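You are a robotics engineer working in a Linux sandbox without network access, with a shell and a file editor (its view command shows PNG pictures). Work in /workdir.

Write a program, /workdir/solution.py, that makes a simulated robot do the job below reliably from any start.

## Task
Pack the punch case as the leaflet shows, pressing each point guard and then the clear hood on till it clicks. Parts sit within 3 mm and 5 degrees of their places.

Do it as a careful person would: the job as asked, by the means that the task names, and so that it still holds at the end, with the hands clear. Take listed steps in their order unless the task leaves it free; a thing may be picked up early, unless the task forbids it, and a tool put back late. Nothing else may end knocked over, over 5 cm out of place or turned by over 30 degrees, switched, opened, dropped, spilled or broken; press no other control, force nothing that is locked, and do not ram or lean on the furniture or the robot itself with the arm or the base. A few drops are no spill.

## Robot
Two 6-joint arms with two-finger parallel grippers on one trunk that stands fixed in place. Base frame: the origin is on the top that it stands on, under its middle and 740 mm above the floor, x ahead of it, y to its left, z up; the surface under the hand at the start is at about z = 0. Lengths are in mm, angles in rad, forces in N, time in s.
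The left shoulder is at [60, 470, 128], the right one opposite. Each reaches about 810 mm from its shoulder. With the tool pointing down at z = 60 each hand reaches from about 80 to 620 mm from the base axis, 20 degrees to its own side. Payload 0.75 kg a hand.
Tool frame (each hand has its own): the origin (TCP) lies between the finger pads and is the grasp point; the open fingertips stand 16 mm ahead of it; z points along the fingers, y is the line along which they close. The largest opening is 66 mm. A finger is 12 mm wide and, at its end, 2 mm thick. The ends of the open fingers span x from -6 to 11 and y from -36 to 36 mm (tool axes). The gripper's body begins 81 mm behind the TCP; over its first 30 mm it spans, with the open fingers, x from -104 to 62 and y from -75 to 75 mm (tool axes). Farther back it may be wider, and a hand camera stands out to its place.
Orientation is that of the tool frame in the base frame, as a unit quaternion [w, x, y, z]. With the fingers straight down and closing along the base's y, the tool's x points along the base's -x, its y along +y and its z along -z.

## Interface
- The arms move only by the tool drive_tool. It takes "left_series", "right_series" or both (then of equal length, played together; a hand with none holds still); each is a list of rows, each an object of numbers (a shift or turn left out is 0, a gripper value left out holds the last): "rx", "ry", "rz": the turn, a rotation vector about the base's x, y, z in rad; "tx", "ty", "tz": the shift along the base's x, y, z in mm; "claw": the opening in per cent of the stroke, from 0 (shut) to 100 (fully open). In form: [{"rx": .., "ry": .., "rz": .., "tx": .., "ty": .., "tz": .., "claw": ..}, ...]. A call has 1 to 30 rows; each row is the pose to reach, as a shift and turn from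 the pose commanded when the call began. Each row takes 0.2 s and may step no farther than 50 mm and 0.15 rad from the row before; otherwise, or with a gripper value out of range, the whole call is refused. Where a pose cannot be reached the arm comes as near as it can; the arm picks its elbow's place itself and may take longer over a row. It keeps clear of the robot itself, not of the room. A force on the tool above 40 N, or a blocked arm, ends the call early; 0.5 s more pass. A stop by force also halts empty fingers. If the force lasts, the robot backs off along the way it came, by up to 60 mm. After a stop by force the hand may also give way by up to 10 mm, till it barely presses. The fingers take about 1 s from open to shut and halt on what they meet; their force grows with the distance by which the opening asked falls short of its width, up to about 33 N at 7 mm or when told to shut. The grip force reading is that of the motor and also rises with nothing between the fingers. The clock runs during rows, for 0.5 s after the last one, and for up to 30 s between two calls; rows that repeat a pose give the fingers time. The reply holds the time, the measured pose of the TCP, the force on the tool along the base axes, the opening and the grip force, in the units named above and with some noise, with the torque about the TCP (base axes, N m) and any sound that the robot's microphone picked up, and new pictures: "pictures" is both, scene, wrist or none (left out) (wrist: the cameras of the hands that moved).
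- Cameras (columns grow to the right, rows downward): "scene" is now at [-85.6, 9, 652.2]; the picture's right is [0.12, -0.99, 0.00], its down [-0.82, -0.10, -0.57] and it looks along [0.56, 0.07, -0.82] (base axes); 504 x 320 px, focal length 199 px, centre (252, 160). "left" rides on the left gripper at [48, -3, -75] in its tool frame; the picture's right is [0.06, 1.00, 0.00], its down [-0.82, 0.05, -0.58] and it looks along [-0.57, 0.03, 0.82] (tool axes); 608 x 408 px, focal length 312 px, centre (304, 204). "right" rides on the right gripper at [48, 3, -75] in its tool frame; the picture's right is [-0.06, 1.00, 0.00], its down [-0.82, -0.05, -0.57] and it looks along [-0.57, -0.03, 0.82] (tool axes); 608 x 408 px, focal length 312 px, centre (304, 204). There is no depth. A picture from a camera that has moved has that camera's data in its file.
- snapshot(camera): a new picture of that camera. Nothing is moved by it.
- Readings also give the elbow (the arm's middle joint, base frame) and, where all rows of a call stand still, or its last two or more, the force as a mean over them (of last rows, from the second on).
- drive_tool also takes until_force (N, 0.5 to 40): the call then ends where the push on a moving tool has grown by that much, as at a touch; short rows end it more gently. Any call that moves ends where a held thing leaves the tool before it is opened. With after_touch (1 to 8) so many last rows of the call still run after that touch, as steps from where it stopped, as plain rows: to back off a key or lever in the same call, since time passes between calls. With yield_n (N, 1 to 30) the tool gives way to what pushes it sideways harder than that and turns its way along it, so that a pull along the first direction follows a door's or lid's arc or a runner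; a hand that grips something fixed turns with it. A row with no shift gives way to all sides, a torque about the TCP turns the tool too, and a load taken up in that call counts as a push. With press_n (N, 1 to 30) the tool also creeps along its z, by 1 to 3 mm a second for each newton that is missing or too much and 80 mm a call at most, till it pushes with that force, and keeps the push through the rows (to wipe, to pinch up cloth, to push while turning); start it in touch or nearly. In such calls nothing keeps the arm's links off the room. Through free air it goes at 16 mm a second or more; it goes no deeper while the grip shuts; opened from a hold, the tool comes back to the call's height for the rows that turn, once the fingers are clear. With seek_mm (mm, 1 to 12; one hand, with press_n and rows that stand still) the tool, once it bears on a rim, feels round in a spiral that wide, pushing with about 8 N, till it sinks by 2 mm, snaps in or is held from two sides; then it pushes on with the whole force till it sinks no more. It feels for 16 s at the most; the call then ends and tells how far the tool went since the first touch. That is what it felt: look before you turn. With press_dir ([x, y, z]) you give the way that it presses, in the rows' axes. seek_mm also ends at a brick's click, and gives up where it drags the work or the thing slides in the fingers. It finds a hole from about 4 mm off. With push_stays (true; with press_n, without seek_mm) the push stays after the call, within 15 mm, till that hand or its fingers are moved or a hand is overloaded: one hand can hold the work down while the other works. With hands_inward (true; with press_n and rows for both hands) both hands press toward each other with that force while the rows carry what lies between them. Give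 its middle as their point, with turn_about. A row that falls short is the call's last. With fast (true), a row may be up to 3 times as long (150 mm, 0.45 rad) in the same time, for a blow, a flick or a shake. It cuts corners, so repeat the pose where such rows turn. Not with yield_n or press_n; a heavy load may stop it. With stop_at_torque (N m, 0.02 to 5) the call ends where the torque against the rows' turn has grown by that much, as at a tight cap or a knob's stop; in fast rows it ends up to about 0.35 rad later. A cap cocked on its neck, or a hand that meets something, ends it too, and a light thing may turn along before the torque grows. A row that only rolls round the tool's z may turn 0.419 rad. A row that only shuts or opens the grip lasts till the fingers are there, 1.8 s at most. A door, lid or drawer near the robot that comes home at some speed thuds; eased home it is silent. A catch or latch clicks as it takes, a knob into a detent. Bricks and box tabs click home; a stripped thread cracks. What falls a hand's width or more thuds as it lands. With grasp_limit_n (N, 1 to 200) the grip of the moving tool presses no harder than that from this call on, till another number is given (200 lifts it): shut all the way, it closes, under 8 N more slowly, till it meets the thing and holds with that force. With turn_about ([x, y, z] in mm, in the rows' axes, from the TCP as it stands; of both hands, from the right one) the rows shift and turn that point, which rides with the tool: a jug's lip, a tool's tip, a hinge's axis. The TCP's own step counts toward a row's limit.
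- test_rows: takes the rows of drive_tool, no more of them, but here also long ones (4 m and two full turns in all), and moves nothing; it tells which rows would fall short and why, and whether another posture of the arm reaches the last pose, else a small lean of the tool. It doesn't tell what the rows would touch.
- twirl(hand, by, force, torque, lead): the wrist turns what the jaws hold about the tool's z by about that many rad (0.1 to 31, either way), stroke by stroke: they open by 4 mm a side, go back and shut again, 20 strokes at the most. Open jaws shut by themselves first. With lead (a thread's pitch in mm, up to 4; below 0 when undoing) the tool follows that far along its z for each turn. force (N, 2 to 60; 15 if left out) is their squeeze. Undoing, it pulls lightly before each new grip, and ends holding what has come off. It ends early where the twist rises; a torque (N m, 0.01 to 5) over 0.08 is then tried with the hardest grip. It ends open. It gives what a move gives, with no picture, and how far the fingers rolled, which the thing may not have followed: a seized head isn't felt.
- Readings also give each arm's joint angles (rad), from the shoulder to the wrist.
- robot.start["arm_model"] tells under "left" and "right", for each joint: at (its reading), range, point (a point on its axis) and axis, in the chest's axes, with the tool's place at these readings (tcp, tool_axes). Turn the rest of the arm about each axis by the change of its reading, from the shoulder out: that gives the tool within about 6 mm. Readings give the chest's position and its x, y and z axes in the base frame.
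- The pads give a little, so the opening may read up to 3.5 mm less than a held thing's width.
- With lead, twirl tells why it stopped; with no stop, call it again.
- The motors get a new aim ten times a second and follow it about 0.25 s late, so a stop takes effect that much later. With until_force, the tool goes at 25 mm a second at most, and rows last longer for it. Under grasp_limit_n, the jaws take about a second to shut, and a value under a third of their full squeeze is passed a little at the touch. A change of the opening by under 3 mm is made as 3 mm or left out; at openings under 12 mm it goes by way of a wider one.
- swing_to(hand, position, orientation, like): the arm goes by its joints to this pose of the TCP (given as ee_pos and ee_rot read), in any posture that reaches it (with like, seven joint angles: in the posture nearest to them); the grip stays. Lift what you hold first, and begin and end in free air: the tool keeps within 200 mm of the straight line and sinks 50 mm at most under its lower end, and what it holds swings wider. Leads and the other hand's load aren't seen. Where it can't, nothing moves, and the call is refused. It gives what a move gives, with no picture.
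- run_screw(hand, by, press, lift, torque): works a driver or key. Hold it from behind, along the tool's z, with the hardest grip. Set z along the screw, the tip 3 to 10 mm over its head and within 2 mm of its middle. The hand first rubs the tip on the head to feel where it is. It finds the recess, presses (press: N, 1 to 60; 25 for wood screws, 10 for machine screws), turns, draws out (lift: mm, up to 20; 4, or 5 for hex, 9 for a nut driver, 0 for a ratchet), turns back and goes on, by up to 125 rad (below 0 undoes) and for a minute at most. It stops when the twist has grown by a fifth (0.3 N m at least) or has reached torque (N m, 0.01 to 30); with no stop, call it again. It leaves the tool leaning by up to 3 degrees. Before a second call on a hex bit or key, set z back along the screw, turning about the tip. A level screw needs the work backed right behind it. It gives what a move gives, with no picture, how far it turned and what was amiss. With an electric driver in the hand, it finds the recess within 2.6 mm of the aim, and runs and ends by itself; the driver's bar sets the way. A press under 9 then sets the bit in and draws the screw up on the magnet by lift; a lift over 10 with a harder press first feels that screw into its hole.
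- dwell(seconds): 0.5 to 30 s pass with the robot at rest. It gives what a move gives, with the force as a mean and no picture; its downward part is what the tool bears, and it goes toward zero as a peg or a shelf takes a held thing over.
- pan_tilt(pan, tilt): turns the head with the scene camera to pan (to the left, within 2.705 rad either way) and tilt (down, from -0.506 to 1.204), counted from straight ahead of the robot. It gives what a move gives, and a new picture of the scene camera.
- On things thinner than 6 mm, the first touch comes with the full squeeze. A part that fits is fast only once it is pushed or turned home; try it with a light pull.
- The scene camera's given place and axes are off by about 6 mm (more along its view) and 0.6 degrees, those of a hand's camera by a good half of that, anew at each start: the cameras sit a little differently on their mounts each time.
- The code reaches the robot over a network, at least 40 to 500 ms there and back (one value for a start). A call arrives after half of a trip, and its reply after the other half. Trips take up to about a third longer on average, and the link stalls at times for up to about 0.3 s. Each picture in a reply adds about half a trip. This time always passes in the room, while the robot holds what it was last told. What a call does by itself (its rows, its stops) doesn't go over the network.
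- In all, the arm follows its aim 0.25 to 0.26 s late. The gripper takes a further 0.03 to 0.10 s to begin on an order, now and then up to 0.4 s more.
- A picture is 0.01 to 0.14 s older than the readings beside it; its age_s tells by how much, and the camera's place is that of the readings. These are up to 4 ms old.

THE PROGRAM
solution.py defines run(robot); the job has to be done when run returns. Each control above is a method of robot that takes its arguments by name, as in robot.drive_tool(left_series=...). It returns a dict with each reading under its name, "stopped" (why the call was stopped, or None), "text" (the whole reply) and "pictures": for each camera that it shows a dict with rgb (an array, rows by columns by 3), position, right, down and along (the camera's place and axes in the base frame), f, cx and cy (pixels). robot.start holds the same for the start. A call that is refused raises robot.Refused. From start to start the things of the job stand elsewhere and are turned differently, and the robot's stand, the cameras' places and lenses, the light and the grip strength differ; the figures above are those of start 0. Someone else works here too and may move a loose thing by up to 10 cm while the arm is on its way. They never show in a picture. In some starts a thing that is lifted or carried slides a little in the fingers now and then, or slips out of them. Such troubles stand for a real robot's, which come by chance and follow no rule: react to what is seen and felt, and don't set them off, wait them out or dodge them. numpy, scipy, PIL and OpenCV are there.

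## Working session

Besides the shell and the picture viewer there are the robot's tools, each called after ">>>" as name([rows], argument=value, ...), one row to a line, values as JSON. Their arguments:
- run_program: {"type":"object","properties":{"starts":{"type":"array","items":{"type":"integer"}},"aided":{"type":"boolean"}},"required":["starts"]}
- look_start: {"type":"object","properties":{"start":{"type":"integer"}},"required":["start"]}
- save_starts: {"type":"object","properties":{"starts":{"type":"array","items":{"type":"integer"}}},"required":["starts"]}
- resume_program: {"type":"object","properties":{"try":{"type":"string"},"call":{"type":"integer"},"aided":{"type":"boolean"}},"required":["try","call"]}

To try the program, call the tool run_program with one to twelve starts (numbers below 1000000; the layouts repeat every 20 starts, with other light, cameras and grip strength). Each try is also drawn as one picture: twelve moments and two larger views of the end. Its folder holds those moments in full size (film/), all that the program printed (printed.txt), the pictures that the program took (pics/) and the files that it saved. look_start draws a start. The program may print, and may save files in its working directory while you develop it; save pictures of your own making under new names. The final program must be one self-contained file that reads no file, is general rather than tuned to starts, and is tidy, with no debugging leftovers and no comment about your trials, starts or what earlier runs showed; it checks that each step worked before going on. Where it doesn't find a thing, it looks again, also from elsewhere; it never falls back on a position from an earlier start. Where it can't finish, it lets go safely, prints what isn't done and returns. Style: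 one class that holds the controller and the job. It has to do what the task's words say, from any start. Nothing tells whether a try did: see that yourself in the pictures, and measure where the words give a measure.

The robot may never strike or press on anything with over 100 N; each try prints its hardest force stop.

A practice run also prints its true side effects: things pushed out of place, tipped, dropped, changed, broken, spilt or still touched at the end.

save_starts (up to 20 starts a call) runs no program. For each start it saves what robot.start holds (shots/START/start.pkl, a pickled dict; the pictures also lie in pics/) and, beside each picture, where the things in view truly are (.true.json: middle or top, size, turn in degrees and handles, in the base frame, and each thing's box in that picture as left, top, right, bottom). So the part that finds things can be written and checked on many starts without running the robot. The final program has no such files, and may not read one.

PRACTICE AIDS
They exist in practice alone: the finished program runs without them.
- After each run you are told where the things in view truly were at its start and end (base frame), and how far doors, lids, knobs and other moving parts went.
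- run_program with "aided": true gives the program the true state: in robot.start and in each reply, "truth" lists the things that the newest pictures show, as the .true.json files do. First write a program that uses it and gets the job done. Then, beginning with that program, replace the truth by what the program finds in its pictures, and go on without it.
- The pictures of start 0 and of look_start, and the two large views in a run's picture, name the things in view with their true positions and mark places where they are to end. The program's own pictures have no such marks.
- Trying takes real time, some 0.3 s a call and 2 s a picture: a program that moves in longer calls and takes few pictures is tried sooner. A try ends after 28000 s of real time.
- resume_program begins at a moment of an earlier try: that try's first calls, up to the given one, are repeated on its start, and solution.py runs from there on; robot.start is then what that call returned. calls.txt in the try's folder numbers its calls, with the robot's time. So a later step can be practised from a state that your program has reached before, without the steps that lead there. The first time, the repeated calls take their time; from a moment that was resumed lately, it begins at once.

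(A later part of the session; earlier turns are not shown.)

View /workdir/v/a.png

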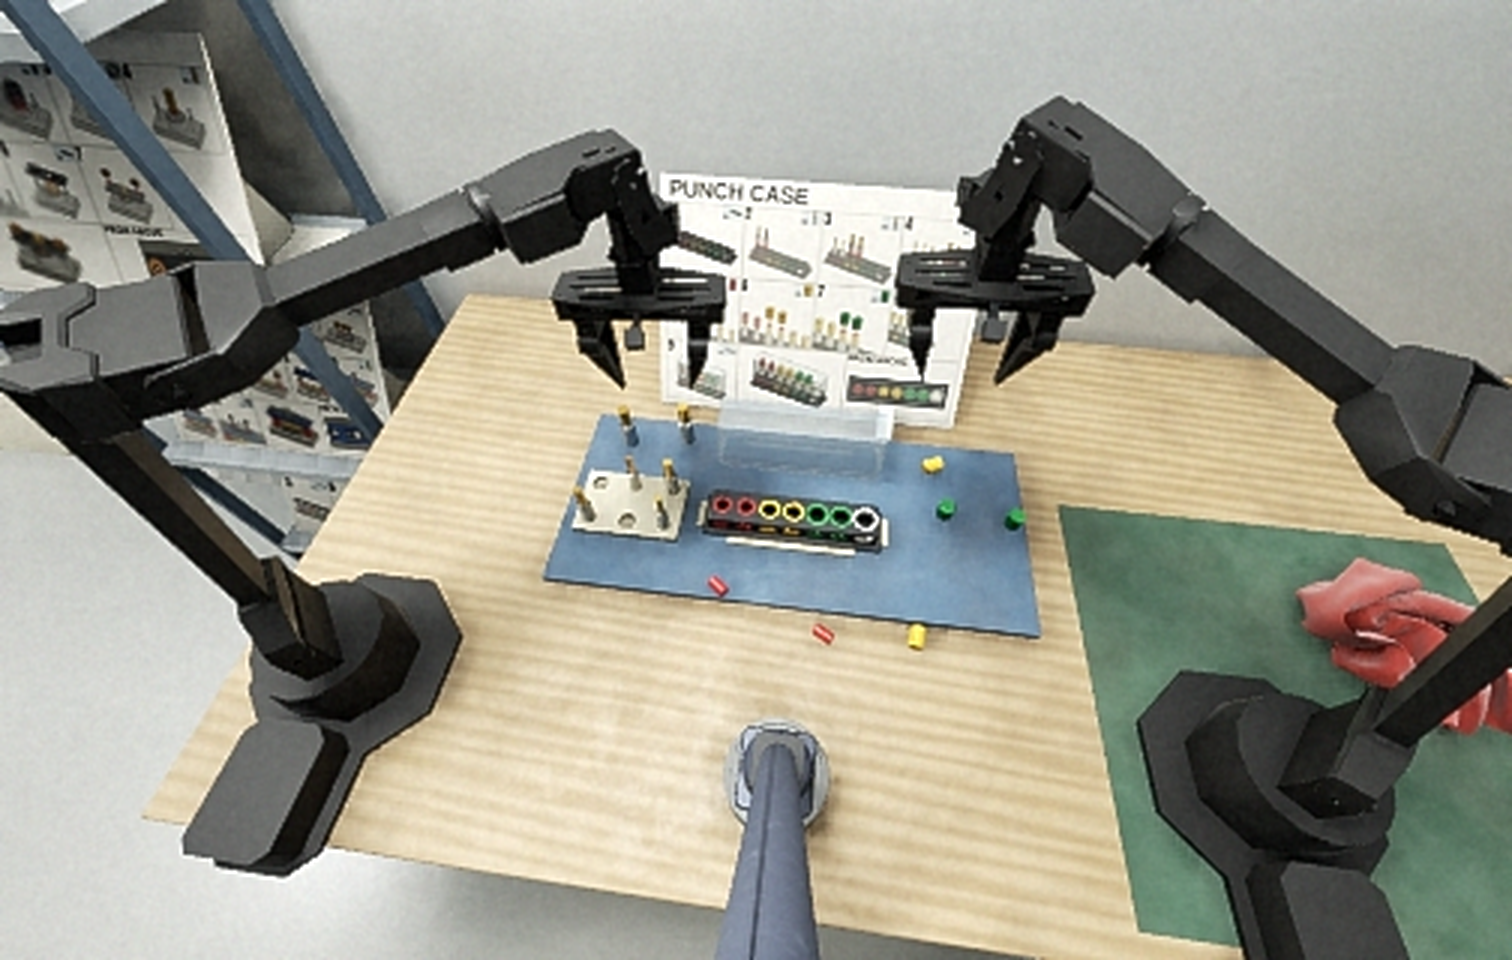

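View /workdir/v/b.png

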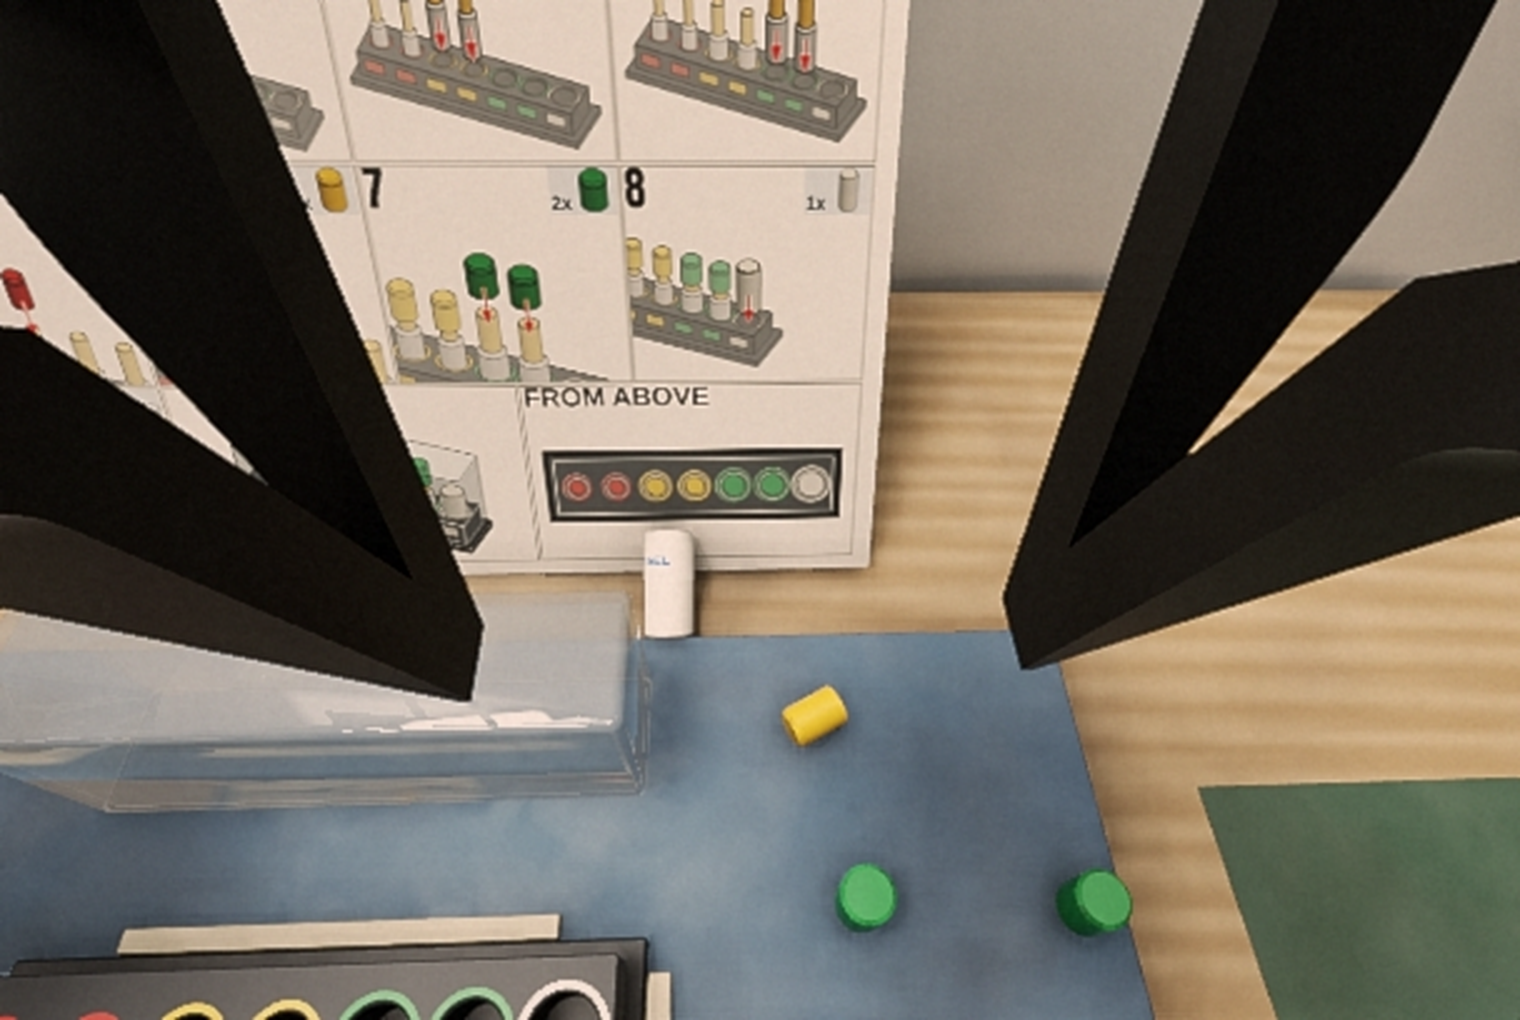

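View /workdir/v/c.png

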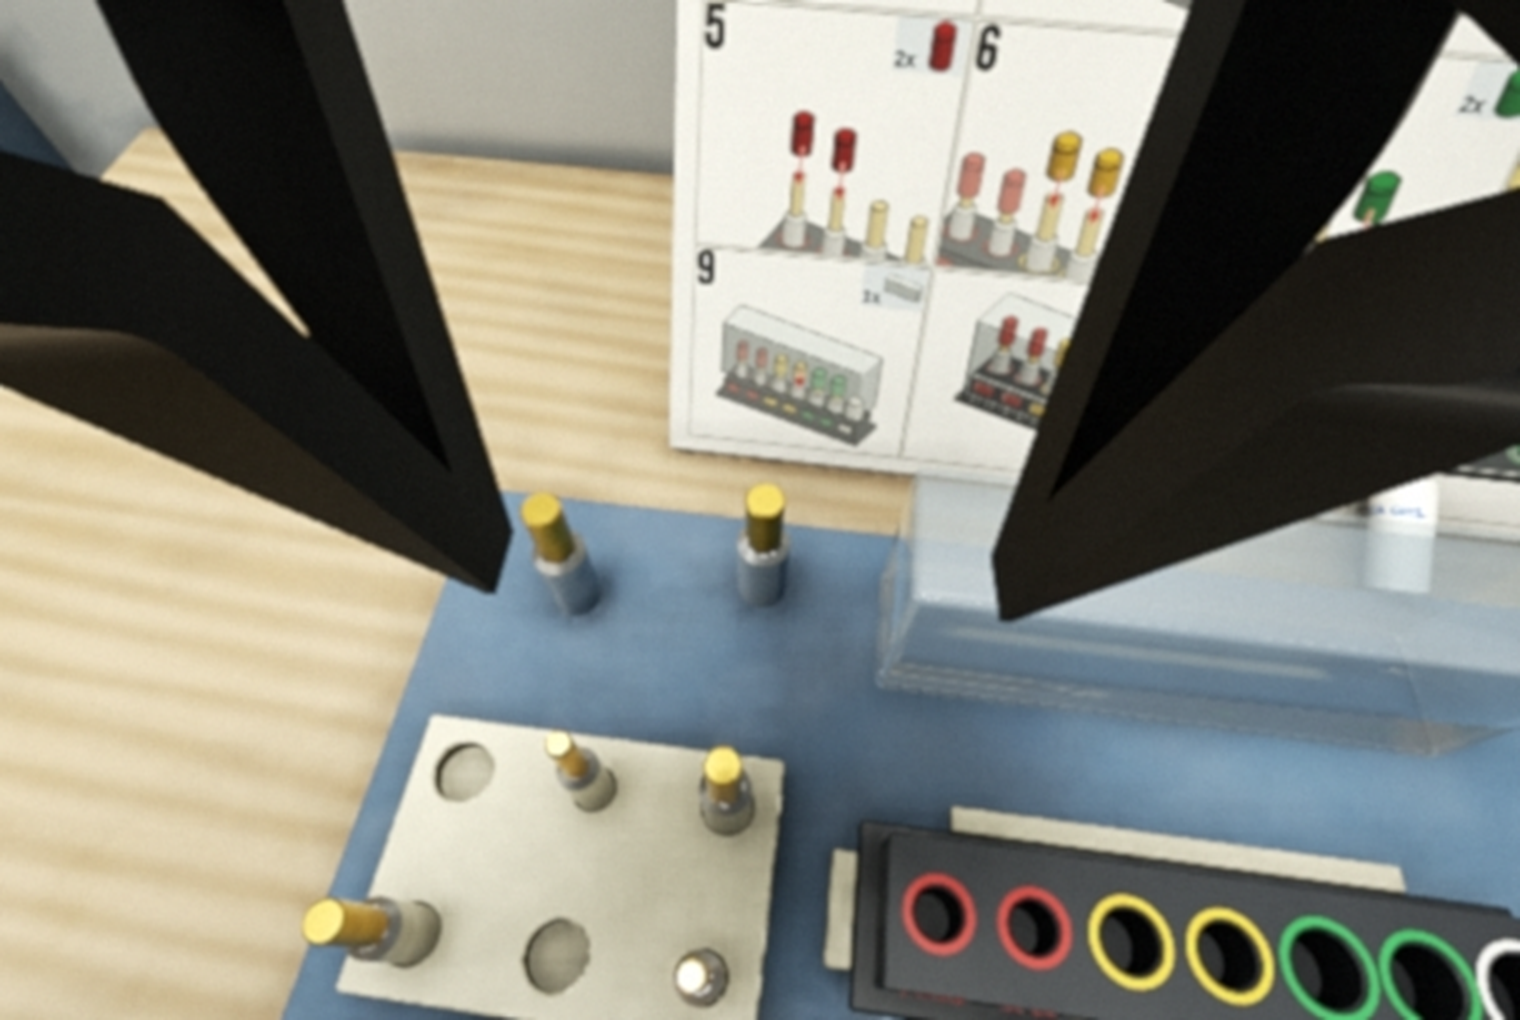

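```bash
cd /workdir; python3 -c "
import json,glob
for s in range(20):
    seen={}
    for c in ['scene','left','right']:
        for t in json.load(open(f'shots/{s}/pics/000_{c}.true.json'))['things']:
            seen[(t['name'],tuple(t['centre']))]=t
    print('---',s)
    for k,t in sorted(seen.items()):
        print('  ',t['name'].ljust(22),t['centre'],t['size'],'yaw',t['yaw'],'tilt',t['tilt'],t['foot_top_z'], {a:b for a,b in t.items() if a not in ('name','centre','size','yaw','tilt','foot_top_z','box')} or '')
" > truth.txt; head -190 truth.txt | cut -c1-130
```

```text
--- 0
   case foot              [290.0, 10.0, 27.0] [220.0, 58.0, 30.0] yaw -90.0 tilt 0 [12.0, 42.0] 
   clear case hood        [395.0, 10.0, 53.0] [213.0, 51.0, 81.0] yaw -90.0 tilt 0 [12.0, 93.0] 
   green point guard      [324.0, -263.0, 24.0] [20.0, 20.0, 23.0] yaw -16.0 tilt 0 [12.0, 35.0] 
   green point guard      [328.0, -179.0, 24.0] [20.0, 20.0, 23.0] yaw 23.0 tilt 0 [12.0, 35.0] 
   large order punch      [393.0, 242.0, 47.0] [20.0, 20.0, 70.0] yaw -75.0 tilt 0 [12.0, 82.0] 
   large order punch      [407.0, 166.0, 47.0] [20.0, 20.0, 70.0] yaw 115.0 tilt 0 [12.0, 82.0] 
   medium order punch     [264.0, 263.0, 48.0] [17.0, 17.0, 70.0] yaw -90.0 tilt 0 [13.0, 83.0] 
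   medium order punch     [316.0, 167.0, 48.0] [17.0, 17.0, 70.0] yaw -90.0 tilt 0 [13.0, 83.0] 
   punch case board       [310.0, 10.0, 11.0] [580.0, 260.0, 22.0] yaw -90.0 tilt 0 [0.0, 22.0] 
   punch case leaflet     [575.0, 10.0, 133.0] [420.0, 193.0, 265.0] yaw -90.0 tilt 0 [0.0, 265.0] 
   red point guard        [154.0, -38.0, 7.0] [14.0, 14.0, 23.0] yaw 150.0 tilt 90 [-1.0, 15.0] 
   silica gel canister    [463.0, -103.0, 20.0] [22.0, 22.0, 48.0] yaw -157.0 tilt 61 [-2.0, 43.0] 
   small order punch      [264.0, 167.0, 48.0] [14.0, 14.0, 70.0] yaw -90.0 tilt 0 [13.0, 83.0] 
   small order punch      [316.0, 215.0, 48.0] [14.0, 14.0, 70.0] yaw -90.0 tilt 0 [13.0, 83.0] 
   yellow point guard     [162.0, -142.0, 8.0] [17.0, 17.0, 23.0] yaw -9.0 tilt 90 [0.0, 17.0] 
   yellow point guard     [398.0, -166.0, 20.0] [17.0, 17.0, 23.0] yaw -96.0 tilt 90 [12.0, 29.0] 
--- 1
   case foot              [190.0, 10.0, 27.0] [220.0, 58.0, 30.0] yaw -90.0 tilt 0 [12.0, 42.0] 
   clear case hood        [295.0, 10.0, 53.0] [213.0, 51.0, 81.0] yaw -90.0 tilt 0 [12.0, 93.0] 
   green point guard      [249.0, -272.0, 24.0] [20.0, 20.0, 23.0] yaw 18.0 tilt 0 [12.0, 35.0] 
   green point guard      [286.0, -125.0, 24.0] [20.0, 20.0, 23.0] yaw 107.0 tilt 0 [12.0, 35.0] 
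   large order punch      [231.0, 292.0, 47.0] [20.0, 20.0, 70.0] yaw -93.0 tilt 0 [12.0, 82.0] 
   large order punch      [338.0, 183.0, 47.0] [20.0, 20.0, 70.0] yaw -39.0 tilt 0 [12.0, 82.0] 
   medium order punch     [164.0, 263.0, 48.0] [17.0, 17.0, 70.0] yaw -90.0 tilt 0 [13.0, 83.0] 
   medium order punch     [216.0, 167.0, 48.0] [17.0, 17.0, 70.0] yaw -90.0 tilt 0 [13.0, 83.0] 
   punch case leaflet     [468.0, -7.0, 133.0] [420.0, 193.0, 265.0] yaw -90.0 tilt 0 [0.0, 265.0] 
   red point guard        [93.0, -342.0, 7.0] [14.0, 14.0, 23.0] yaw -101.0 tilt 90 [-2.0, 16.0] 
   red point guard        [129.0, 138.0, 19.0] [14.0, 14.0, 23.0] yaw 15.0 tilt 90 [12.0, 26.0] 
   silica gel canister    [335.0, -147.0, 36.0] [22.0, 22.0, 48.0] yaw -65.0 tilt 0 [12.0, 60.0] 
   small order punch      [164.0, 167.0, 48.0] [14.0, 14.0, 70.0] yaw -90.0 tilt 0 [13.0, 83.0] 
   small order punch      [216.0, 215.0, 48.0] [14.0, 14.0, 70.0] yaw -90.0 tilt 0 [13.0, 83.0] 
   yellow point guard     [99.0, -210.0, 20.0] [17.0, 17.0, 23.0] yaw 152.0 tilt 90 [12.0, 29.0] 
   yellow point guard     [217.0, -164.0, 20.0] [17.0, 17.0, 23.0] yaw 17.0 tilt 90 [12.0, 29.0] 
--- 2
   case foot              [290.0, 10.0, 27.0] [220.0, 58.0, 30.0] yaw -90.0 tilt 0 [12.0, 42.0] 
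   clear case hood        [395.0, 10.0, 53.0] [213.0, 51.0, 81.0] yaw -90.0 tilt 0 [12.0, 93.0] 
   green point guard      [344.0, -61.0, 24.0] [20.0, 20.0, 23.0] yaw -105.0 tilt 0 [12.0, 35.0] 
   green point guard      [362.0, -255.0, 24.0] [20.0, 20.0, 23.0] yaw -56.0 tilt 0 [12.0, 35.0] 
   large order punch      [375.0, 285.0, 47.0] [20.0, 20.0, 70.0] yaw -121.0 tilt 0 [12.0, 82.0] 
   large order punch      [406.0, 221.0, 47.0] [20.0, 20.0, 70.0] yaw 109.0 tilt 0 [12.0, 82.0] 
   medium order punch     [264.0, 263.0, 48.0] [17.0, 17.0, 70.0] yaw -90.0 tilt 0 [13.0, 83.0] 
   medium order punch     [316.0, 167.0, 48.0] [17.0, 17.0, 70.0] yaw -90.0 tilt 0 [13.0, 83.0] 
   punch case board       [310.0, 10.0, 11.0] [580.0, 260.0, 22.0] yaw -90.0 tilt 0 [0.0, 22.0] 
   red point guard        [195.0, -177.0, 19.0] [14.0, 14.0, 23.0] yaw -167.0 tilt 90 [12.0, 26.0] 
   red point guard        [252.0, -297.0, 7.0] [14.0, 14.0, 23.0] yaw -55.0 tilt 90 [-3.0, 16.0] 
   silica gel canister    [429.0, -177.0, 36.0] [22.0, 22.0, 48.0] yaw 142.0 tilt 0 [12.0, 60.0] 
   small order punch      [264.0, 167.0, 48.0] [14.0, 14.0, 70.0] yaw -90.0 tilt 0 [13.0, 83.0] 
   small order punch      [316.0, 215.0, 48.0] [14.0, 14.0, 70.0] yaw -90.0 tilt 0 [13.0, 83.0] 
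   yellow point guard     [207.0, 73.0, 20.0] [17.0, 17.0, 23.0] yaw -78.0 tilt 90 [12.0, 29.0] 
   yellow point guard     [357.0, -201.0, 20.0] [17.0, 17.0, 23.0] yaw 136.0 tilt 90 [12.0, 29.0] 
--- 3
   case foot              [290.0, 60.0, 27.0] [220.0, 58.0, 30.0] yaw -90.0 tilt 0 [12.0, 42.0] 
   clear case hood        [395.0, 60.0, 53.0] [213.0, 51.0, 81.0] yaw -90.0 tilt 0 [12.0, 93.0] 
   green point guard      [412.0, -247.0, 10.0] [20.0, 20.0, 23.0] yaw 1.0 tilt 90 [-1.0, 21.0] 
   green point guard      [431.0, -132.0, 24.0] [20.0, 20.0, 23.0] yaw 48.0 tilt 0 [12.0, 35.0] 
   large order punch      [358.0, 331.0, 47.0] [20.0, 20.0, 70.0] yaw 100.0 tilt 0 [12.0, 82.0] 
   large order punch      [375.0, 214.0, 47.0] [20.0, 20.0, 70.0] yaw -51.0 tilt 0 [12.0, 82.0] 
   medium order punch     [264.0, 313.0, 48.0] [17.0, 17.0, 70.0] yaw -90.0 tilt 0 [13.0, 83.0] 
   medium order punch     [316.0, 217.0, 48.0] [17.0, 17.0, 70.0] yaw -90.0 tilt 0 [13.0, 83.0] 
   punch case board       [310.0, 60.0, 11.0] [580.0, 260.0, 22.0] yaw -90.0 tilt 0 [0.0, 22.0] 
   red point guard        [212.0, 12.0, 19.0] [14.0, 14.0, 23.0] yaw -177.0 tilt 90 [11.0, 27.0] 
   red point guard        [235.0, -29.0, 19.0] [14.0, 14.0, 23.0] yaw -124.0 tilt 90 [9.0, 28.0] 
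   silica gel canister    [463.0, -76.0, 20.0] [22.0, 22.0, 48.0] yaw 108.0 tilt 61 [-4.0, 45.0] 
   small order punch      [264.0, 217.0, 48.0] [14.0, 14.0, 70.0] yaw -90.0 tilt 0 [13.0, 83.0] 
   small order punch      [316.0, 265.0, 48.0] [14.0, 14.0, 70.0] yaw -90.0 tilt 0 [13.0, 83.0] 
   yellow point guard     [208.0, -239.0, 8.0] [17.0, 17.0, 23.0] yaw 0.0 tilt 90 [0.0, 17.0] 
   yellow point guard     [458.0, 84.0, 8.0] [17.0, 17.0, 23.0] yaw -67.0 tilt 90 [-3.0, 20.0] 
--- 4
   case foot              [190.0, 10.0, 27.0] [220.0, 58.0, 30.0] yaw -90.0 tilt 0 [12.0, 42.0] 
   clear case hood        [295.0, 10.0, 53.0] [213.0, 51.0, 81.0] yaw -90.0 tilt 0 [12.0, 93.0] 
   green point guard      [171.0, -203.0, 24.0] [20.0, 20.0, 23.0] yaw 95.0 tilt 0 [12.0, 35.0] 
   green point guard      [329.0, -227.0, 24.0] [20.0, 20.0, 23.0] yaw 81.0 tilt 0 [12.0, 35.0] 
   large order punch      [250.0, 269.0, 47.0] [20.0, 20.0, 70.0] yaw 111.0 tilt 0 [12.0, 82.0] 
   large order punch      [353.0, 141.0, 35.0] [20.0, 20.0, 70.0] yaw 158.0 tilt 0 [0.0, 70.0] 
   medium order punch     [164.0, 263.0, 48.0] [17.0, 17.0, 70.0] yaw -90.0 tilt 0 [13.0, 83.0] 
   medium order punch     [216.0, 167.0, 48.0] [17.0, 17.0, 70.0] yaw -90.0 tilt 0 [13.0, 83.0] 
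   punch case leaflet     [475.0, 10.0, 133.0] [420.0, 193.0, 265.0] yaw -90.0 tilt 0 [0.0, 265.0] 
   red point guard        [52.0, -116.0, 7.0] [14.0, 14.0, 23.0] yaw 93.0 tilt 90 [0.0, 14.0] 
   red point guard        [91.0, -45.0, 19.0] [14.0, 14.0, 23.0] yaw -10.0 tilt 90 [12.0, 26.0] 
   silica gel canister    [224.0, -188.0, 36.0] [22.0, 22.0, 48.0] yaw 58.0 tilt 0 [12.0, 60.0] 
   small order punch      [164.0, 167.0, 48.0] [14.0, 14.0, 70.0] yaw -90.0 tilt 0 [13.0, 83.0] 
   small order punch      [216.0, 215.0, 48.0] [14.0, 14.0, 70.0] yaw -90.0 tilt 0 [13.0, 83.0] 
   yellow point guard     [98.0, -200.0, 20.0] [17.0, 17.0, 23.0] yaw -108.0 tilt 90 [12.0, 29.0] 
   yellow point guard     [265.0, -155.0, 20.0] [17.0, 17.0, 23.0] yaw -12.0 tilt 90 [12.0, 29.0] 
--- 5
   case foot              [290.0, 10.0, 27.0] [220.0, 58.0, 30.0] yaw -90.0 tilt 0 [12.0, 42.0] 
   clear case hood        [412.0, 34.0, 38.0] [213.0, 51.0, 81.0] yaw 94.0 tilt 90 [12.0, 63.0] 
   green point guard      [280.0, -212.0, 24.0] [20.0, 20.0, 23.0] yaw -17.0 tilt 0 [12.0, 35.0] 
   green point guard      [337.0, -298.0, 10.0] [20.0, 20.0, 23.0] yaw 174.0 tilt 90 [-4.0, 24.0] 
   large order punch      [264.0, 215.0, 48.0] [20.0, 20.0, 70.0] yaw -90.0 tilt 0 [13.0, 83.0] 
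   large order punch      [272.0, 345.0, 10.0] [20.0, 20.0, 70.0] yaw 178.0 tilt 90 [-2.0, 22.0] 
   medium order punch     [264.0, 263.0, 48.0] [17.0, 17.0, 70.0] yaw -90.0 tilt 0 [13.0, 83.0] 
   medium order punch     [316.0, 167.0, 48.0] [17.0, 17.0, 70.0] yaw -90.0 tilt 0 [13.0, 83.0] 
   punch case board       [310.0, 10.0, 11.0] [580.0, 260.0, 22.0] yaw -90.0 tilt 0 [0.0, 22.0] 
   punch case leaflet     [575.0, 10.0, 133.0] [420.0, 193.0, 265.0] yaw -90.0 tilt 0 [0.0, 265.0] 
   silica gel canister    [463.0, -195.0, 20.0] [22.0, 22.0, 48.0] yaw 23.0 tilt 61 [-2.0, 43.0] 
   small order punch      [264.0, 167.0, 48.0] [14.0, 14.0, 70.0] yaw -90.0 tilt 0 [13.0, 83.0] 
   small order punch      [316.0, 215.0, 48.0] [14.0, 14.0, 70.0] yaw -90.0 tilt 0 [13.0, 83.0] 
   yellow point guard     [154.0, -39.0, 8.0] [17.0, 17.0, 23.0] yaw -37.0 tilt 90 [0.0, 17.0] 
   yellow point guard     [323.0, -184.0, 20.0] [17.0, 17.0, 23.0] yaw 164.0 tilt 90 [10.0, 30.0] 
--- 6
   case foot              [190.0, -40.0, 27.0] [220.0, 58.0, 30.0] yaw -90.0 tilt 0 [12.0, 42.0] 
   clear case hood        [323.0, 178.0, 38.0] [213.0, 51.0, 81.0] yaw 93.0 tilt 90 [12.0, 63.0] 
   green point guard      [234.0, -321.0, 24.0] [20.0, 20.0, 23.0] yaw 101.0 tilt 0 [12.0, 35.0] 
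   green point guard      [261.0, 11.0, 24.0] [20.0, 20.0, 23.0] yaw 12.0 tilt 0 [12.0, 35.0] 
   large order punch      [200.0, 260.0, 35.0] [20.0, 20.0, 70.0] yaw 119.0 tilt 0 [0.0, 70.0] 
   large order punch      [328.0, 4.0, 47.0] [20.0, 20.0, 70.0] yaw -50.0 tilt 0 [12.0, 82.0] 
   medium order punch     [164.0, 213.0, 48.0] [17.0, 17.0, 70.0] yaw -90.0 tilt 0 [13.0, 83.0] 
   medium order punch     [216.0, 117.0, 48.0] [17.0, 17.0, 70.0] yaw -90.0 tilt 0 [13.0, 83.0] 
   punch case board       [210.0, -40.0, 11.0] [580.0, 260.0, 22.0] yaw -90.0 tilt 0 [0.0, 22.0] 
   punch case leaflet     [475.0, -40.0, 133.0] [420.0, 193.0, 265.0] yaw -90.0 tilt 0 [0.0, 265.0] 
   red point guard        [102.0, -146.0, 19.0] [14.0, 14.0, 23.0] yaw 162.0 tilt 90 [12.0, 26.0] 
   silica gel canister    [321.0, -63.0, 36.0] [22.0, 22.0, 48.0] yaw 162.0 tilt 0 [12.0, 60.0] 
   small order punch      [164.0, 117.0, 48.0] [14.0, 14.0, 70.0] yaw -90.0 tilt 0 [13.0, 83.0] 
   small order punch      [216.0, 165.0, 48.0] [14.0, 14.0, 70.0] yaw -90.0 tilt 0 [13.0, 83.0] 
   yellow point guard     [57.0, -130.0, 8.0] [17.0, 17.0, 23.0] yaw -136.0 tilt 90 [0.0, 17.0] 
   yellow point guard     [263.0, -143.0, 20.0] [17.0, 17.0, 23.0] yaw -153.0 tilt 90 [12.0, 29.0] 
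--- 7
   case foot              [290.0, 10.0, 27.0] [220.0, 58.0, 30.0] yaw -90.0 tilt 0 [12.0, 42.0] 
   clear case hood        [423.0, 128.0, 38.0] [213.0, 51.0, 81.0] yaw -98.0 tilt 90 [12.0, 63.0] 
   green point guard      [300.0, -250.0, 24.0] [20.0, 20.0, 23.0] yaw -90.0 tilt 0 [12.0, 35.0] 
   green point guard      [355.0, -52.0, 24.0] [20.0, 20.0, 23.0] yaw 43.0 tilt 0 [12.0, 35.0] 
   large order punch      [317.0, 346.0, 10.0] [20.0, 20.0, 70.0] yaw -179.0 tilt 90 [-2.0, 22.0] 
   large order punch      [352.0, 213.0, 47.0] [20.0, 20.0, 70.0] yaw 127.0 tilt 0 [12.0, 82.0] 
   medium order punch     [264.0, 263.0, 48.0] [17.0, 17.0, 70.0] yaw -90.0 tilt 0 [13.0, 83.0] 
   medium order punch     [316.0, 167.0, 48.0] [17.0, 17.0, 70.0] yaw -90.0 tilt 0 [13.0, 83.0] 
   punch case board       [310.0, 10.0, 11.0] [580.0, 260.0, 22.0] yaw -90.0 tilt 0 [0.0, 22.0] 
   red point guard        [155.0, 54.0, 7.0] [14.0, 14.0, 23.0] yaw -165.0 tilt 90 [0.0, 14.0] 
   red point guard        [186.0, -258.0, 19.0] [14.0, 14.0, 23.0] yaw 120.0 tilt 90 [11.0, 27.0] 
   silica gel canister    [424.0, -63.0, 36.0] [22.0, 22.0, 48.0] yaw -109.0 tilt 0 [12.0, 60.0] 
   small order punch      [264.0, 167.0, 48.0] [14.0, 14.0, 70.0] yaw -90.0 tilt 0 [13.0, 83.0] 
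   small order punch      [316.0, 215.0, 48.0] [14.0, 14.0, 70.0] yaw -90.0 tilt 0 [13.0, 83.0] 
   yellow point guard     [237.0, -183.0, 20.0] [17.0, 17.0, 23.0] yaw -150.0 tilt 90 [10.0, 31.0] 
   yellow point guard     [469.0, -113.0, 8.0] [17.0, 17.0, 23.0] yaw 8.0 tilt 90 [-3.0, 20.0] 
--- 8
   case foot              [290.0, 10.0, 27.0] [220.0, 58.0, 30.0] yaw -90.0 tilt 0 [12.0, 42.0] 
   clear case hood        [395.0, 10.0, 53.0] [213.0, 51.0, 81.0] yaw -90.0 tilt 0 [12.0, 93.0] 
   green point guard      [293.0, -207.0, 24.0] [20.0, 20.0, 23.0] yaw 105.0 tilt 0 [12.0, 35.0] 
   green point guard      [383.0, -233.0, 24.0] [20.0, 20.0, 23.0] yaw 77.0 tilt 0 [12.0, 35.0] 
   large order punch      [269.0, 341.0, 10.0] [20.0, 20.0, 70.0] yaw -178.0 tilt 90 [-4.0, 24.0] 
   large order punch      [377.0, 197.0, 47.0] [20.0, 20.0, 70.0] yaw 74.0 tilt 0 [12.0, 82.0] 
   medium order punch     [264.0, 263.0, 48.0] [17.0, 17.0, 70.0] yaw -90.0 tilt 0 [13.0, 83.0] 
   medium order punch     [316.0, 167.0, 48.0] [17.0, 17.0, 70.0] yaw -90.0 tilt 0 [13.0, 83.0] 
   punch case board       [310.0, 10.0, 11.0] [580.0, 260.0, 22.0] yaw -90.0 tilt 0 [0.0, 22.0] 
   red point guard        [162.0, -143.0, 7.0] [14.0, 14.0, 23.0] yaw 44.0 tilt 90 [0.0, 14.0] 
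   red point guard        [188.0, -28.0, 19.0] [14.0, 14.0, 23.0] yaw 119.0 tilt 90 [12.0, 26.0] 
   silica gel canister    [436.0, 143.0, 36.0] [22.0, 22.0, 48.0] yaw -97.0 tilt 0 [12.0, 60.0] 
   small order punch      [264.0, 167.0, 48.0] [14.0, 14.0, 70.0] yaw -90.0 tilt 0 [13.0, 83.0] 
   small order punch      [316.0, 215.0, 48.0] [14.0, 14.0, 70.0] yaw -90.0 tilt 0 [13.0, 83.0] 
   yellow point guard     [221.0, 17.0, 20.0] [17.0, 17.0, 23.0] yaw -145.0 tilt 90 [12.0, 29.0] 
   yellow point guard     [346.0, -49.0, 20.0] [17.0, 17.0, 23.0] yaw -109.0 tilt 90 [12.0, 29.0] 
--- 9
   case foot              [190.0, 10.0, 27.0] [220.0, 58.0, 30.0] yaw -90.0 tilt 0 [12.0, 42.0] 
   clear case hood        [279.0, 88.0, 38.0] [213.0, 51.0, 81.0] yaw -92.0 tilt 90 [12.0, 63.0] 
   green point guard      [158.0, -148.0, 24.0] [20.0, 20.0, 23.0] yaw -15.0 tilt 0 [12.0, 35.0] 
   green point guard      [254.0, -125.0, 24.0] [20.0, 20.0, 23.0] yaw 70.0 tilt 0 [12.0, 35.0] 
   large order punch      [164.0, 215.0, 48.0] [20.0, 20.0, 70.0] yaw -90.0 tilt 0 [13.0, 83.0] 
   large order punch      [223.0, 292.0, 47.0] [20.0, 20.0, 70.0] yaw 135.0 tilt 0 [12.0, 82.0] 
   medium order punch     [164.0, 263.0, 48.0] [17.0, 17.0, 70.0] yaw -90.0 tilt 0 [13.0, 83.0] 
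   medium order punch     [216.0, 167.0, 48.0] [17.0, 17.0, 70.0] yaw -90.0 tilt 0 [13.0, 83.0] 
   punch case leaflet     [475.0, 10.0, 133.0] [420.0, 193.0, 265.0] yaw -90.0 tilt 0 [0.0, 265.0] 
   red point guard        [84.0, 38.0, 19.0] [14.0, 14.0, 23.0] yaw 85.0 tilt 90 [11.0, 27.0] 
   red point guard        [108.0, -155.0, 19.0] [14.0, 14.0, 23.0] yaw 75.0 tilt 90 [11.0, 27.0] 
   silica gel canister    [192.0, -202.0, 36.0] [22.0, 22.0, 48.0] yaw -122.0 tilt 0 [12.0, 60.0] 
   small order punch      [164.0, 167.0, 48.0] [14.0, 14.0, 70.0] yaw -90.0 tilt 0 [13.0, 83.0] 
   small order punch      [216.0, 215.0, 48.0] [14.0, 14.0, 70.0] yaw -90.0 tilt 0 [13.0, 83.0] 
   yellow point guard     [136.0, -19.0, 20.0] [17.0, 17.0, 23.0] yaw 7.0 tilt 90 [10.0, 30.0] 
   yellow point guard     [370.0, -125.0, 13.0] [17.0, 17.0, 23.0] yaw 23.0 tilt 133 [-2.0, 28.0] 
--- 10
   case foot              [290.0, -40.0, 27.0] [220.0, 58.0, 30.0] yaw -90.0 tilt 0 [12.0, 42.0] 
   clear case hood        [395.0, -40.0, 53.0] [213.0, 51.0, 81.0] yaw -90.0 tilt 0 [12.0, 93.0] 
   green point guard      [322.0, -302.0, 24.0] [20.0, 20.0, 23.0] yaw -11.0 tilt 0 [12.0, 35.0] 
   green point guard      [439.0, -180.0, 24.0] [20.0, 20.0, 23.0] yaw -75.0 tilt 0 [12.0, 35.0] 
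   large order punch      [250.0, 292.0, 10.0] [20.0, 20.0, 70.0] yaw -1.0 tilt 90 [-2.0, 22.0] 
   large order punch      [397.0, 149.0, 47.0] [20.0, 20.0, 70.0] yaw -34.0 tilt 0 [12.0, 82.0] 
   medium order punch     [264.0, 213.0, 48.0] [17.0, 17.0, 70.0] yaw -90.0 tilt 0 [13.0, 83.0] 
   medium order punch     [316.0, 117.0, 48.0] [17.0, 17.0, 70.0] yaw -90.0 tilt 0 [13.0, 83.0] 
   punch case board       [310.0, -40.0, 11.0] [580.0, 260.0, 22.0] yaw -90.0 tilt 0 [0.0, 22.0] 
   punch case leaflet     [576.0, -42.0, 133.0] [420.0, 193.0, 265.0] yaw -90.0 tilt 0 [0.0, 265.0] 
   red point guard        [215.0, -212.0, 19.0] [14.0, 14.0, 23.0] yaw 97.0 tilt 90 [12.0, 26.0] 
   silica gel canister    [427.0, -254.0, 36.0] [22.0, 22.0, 48.0] yaw 70.0 tilt 0 [12.0, 60.0] 
   small order punch      [264.0, 117.0, 48.0] [14.0, 14.0, 70.0] yaw -90.0 tilt 0 [13.0, 83.0] 
   small order punch      [316.0, 165.0, 48.0] [14.0, 14.0, 70.0] yaw -90.0 tilt 0 [13.0, 83.0] 
   yellow point guard     [159.0, -226.0, 8.0] [17.0, 17.0, 23.0] yaw -109.0 tilt 90 [0.0, 17.0] 
   yellow point guard     [346.0, -54.0, 20.0] [17.0, 17.0, 23.0] yaw 142.0 tilt 90 [12.0, 29.0] 
--- 11
   case foot              [290.0, 10.0, 27.0] [220.0, 58.0, 30.0] yaw -90.0 tilt 0 [12.0, 42.0] 
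   clear case hood        [377.0, 117.0, 38.0] [213.0, 51.0, 81.0] yaw -91.0 tilt 90 [12.0, 63.0] 
   green point guard      [306.0, -200.0, 24.0] [20.0, 20.0, 23.0] yaw -178.0 tilt 0 [12.0, 35.0] 
```

```bash
cd /workdir; python3 -c "
from PIL import Image, ImageDraw
for k in range(0,20,10):
    W=Image.new('RGB',(1800,1600))
    for i in range(10):
        im=Image.open(f'shots/{k+i}/pics/000_scene.png').crop((130,50,380,250)).resize((600,400),Image.LANCZOS)
        ImageDraw.Draw(im).text((5,5),str(k+i),fill='red')
        W.paste(im,((i%3)*600,(i//3)*400))
    W.save(f'v/m{k}.png')
"
```

```text
(no output)
```

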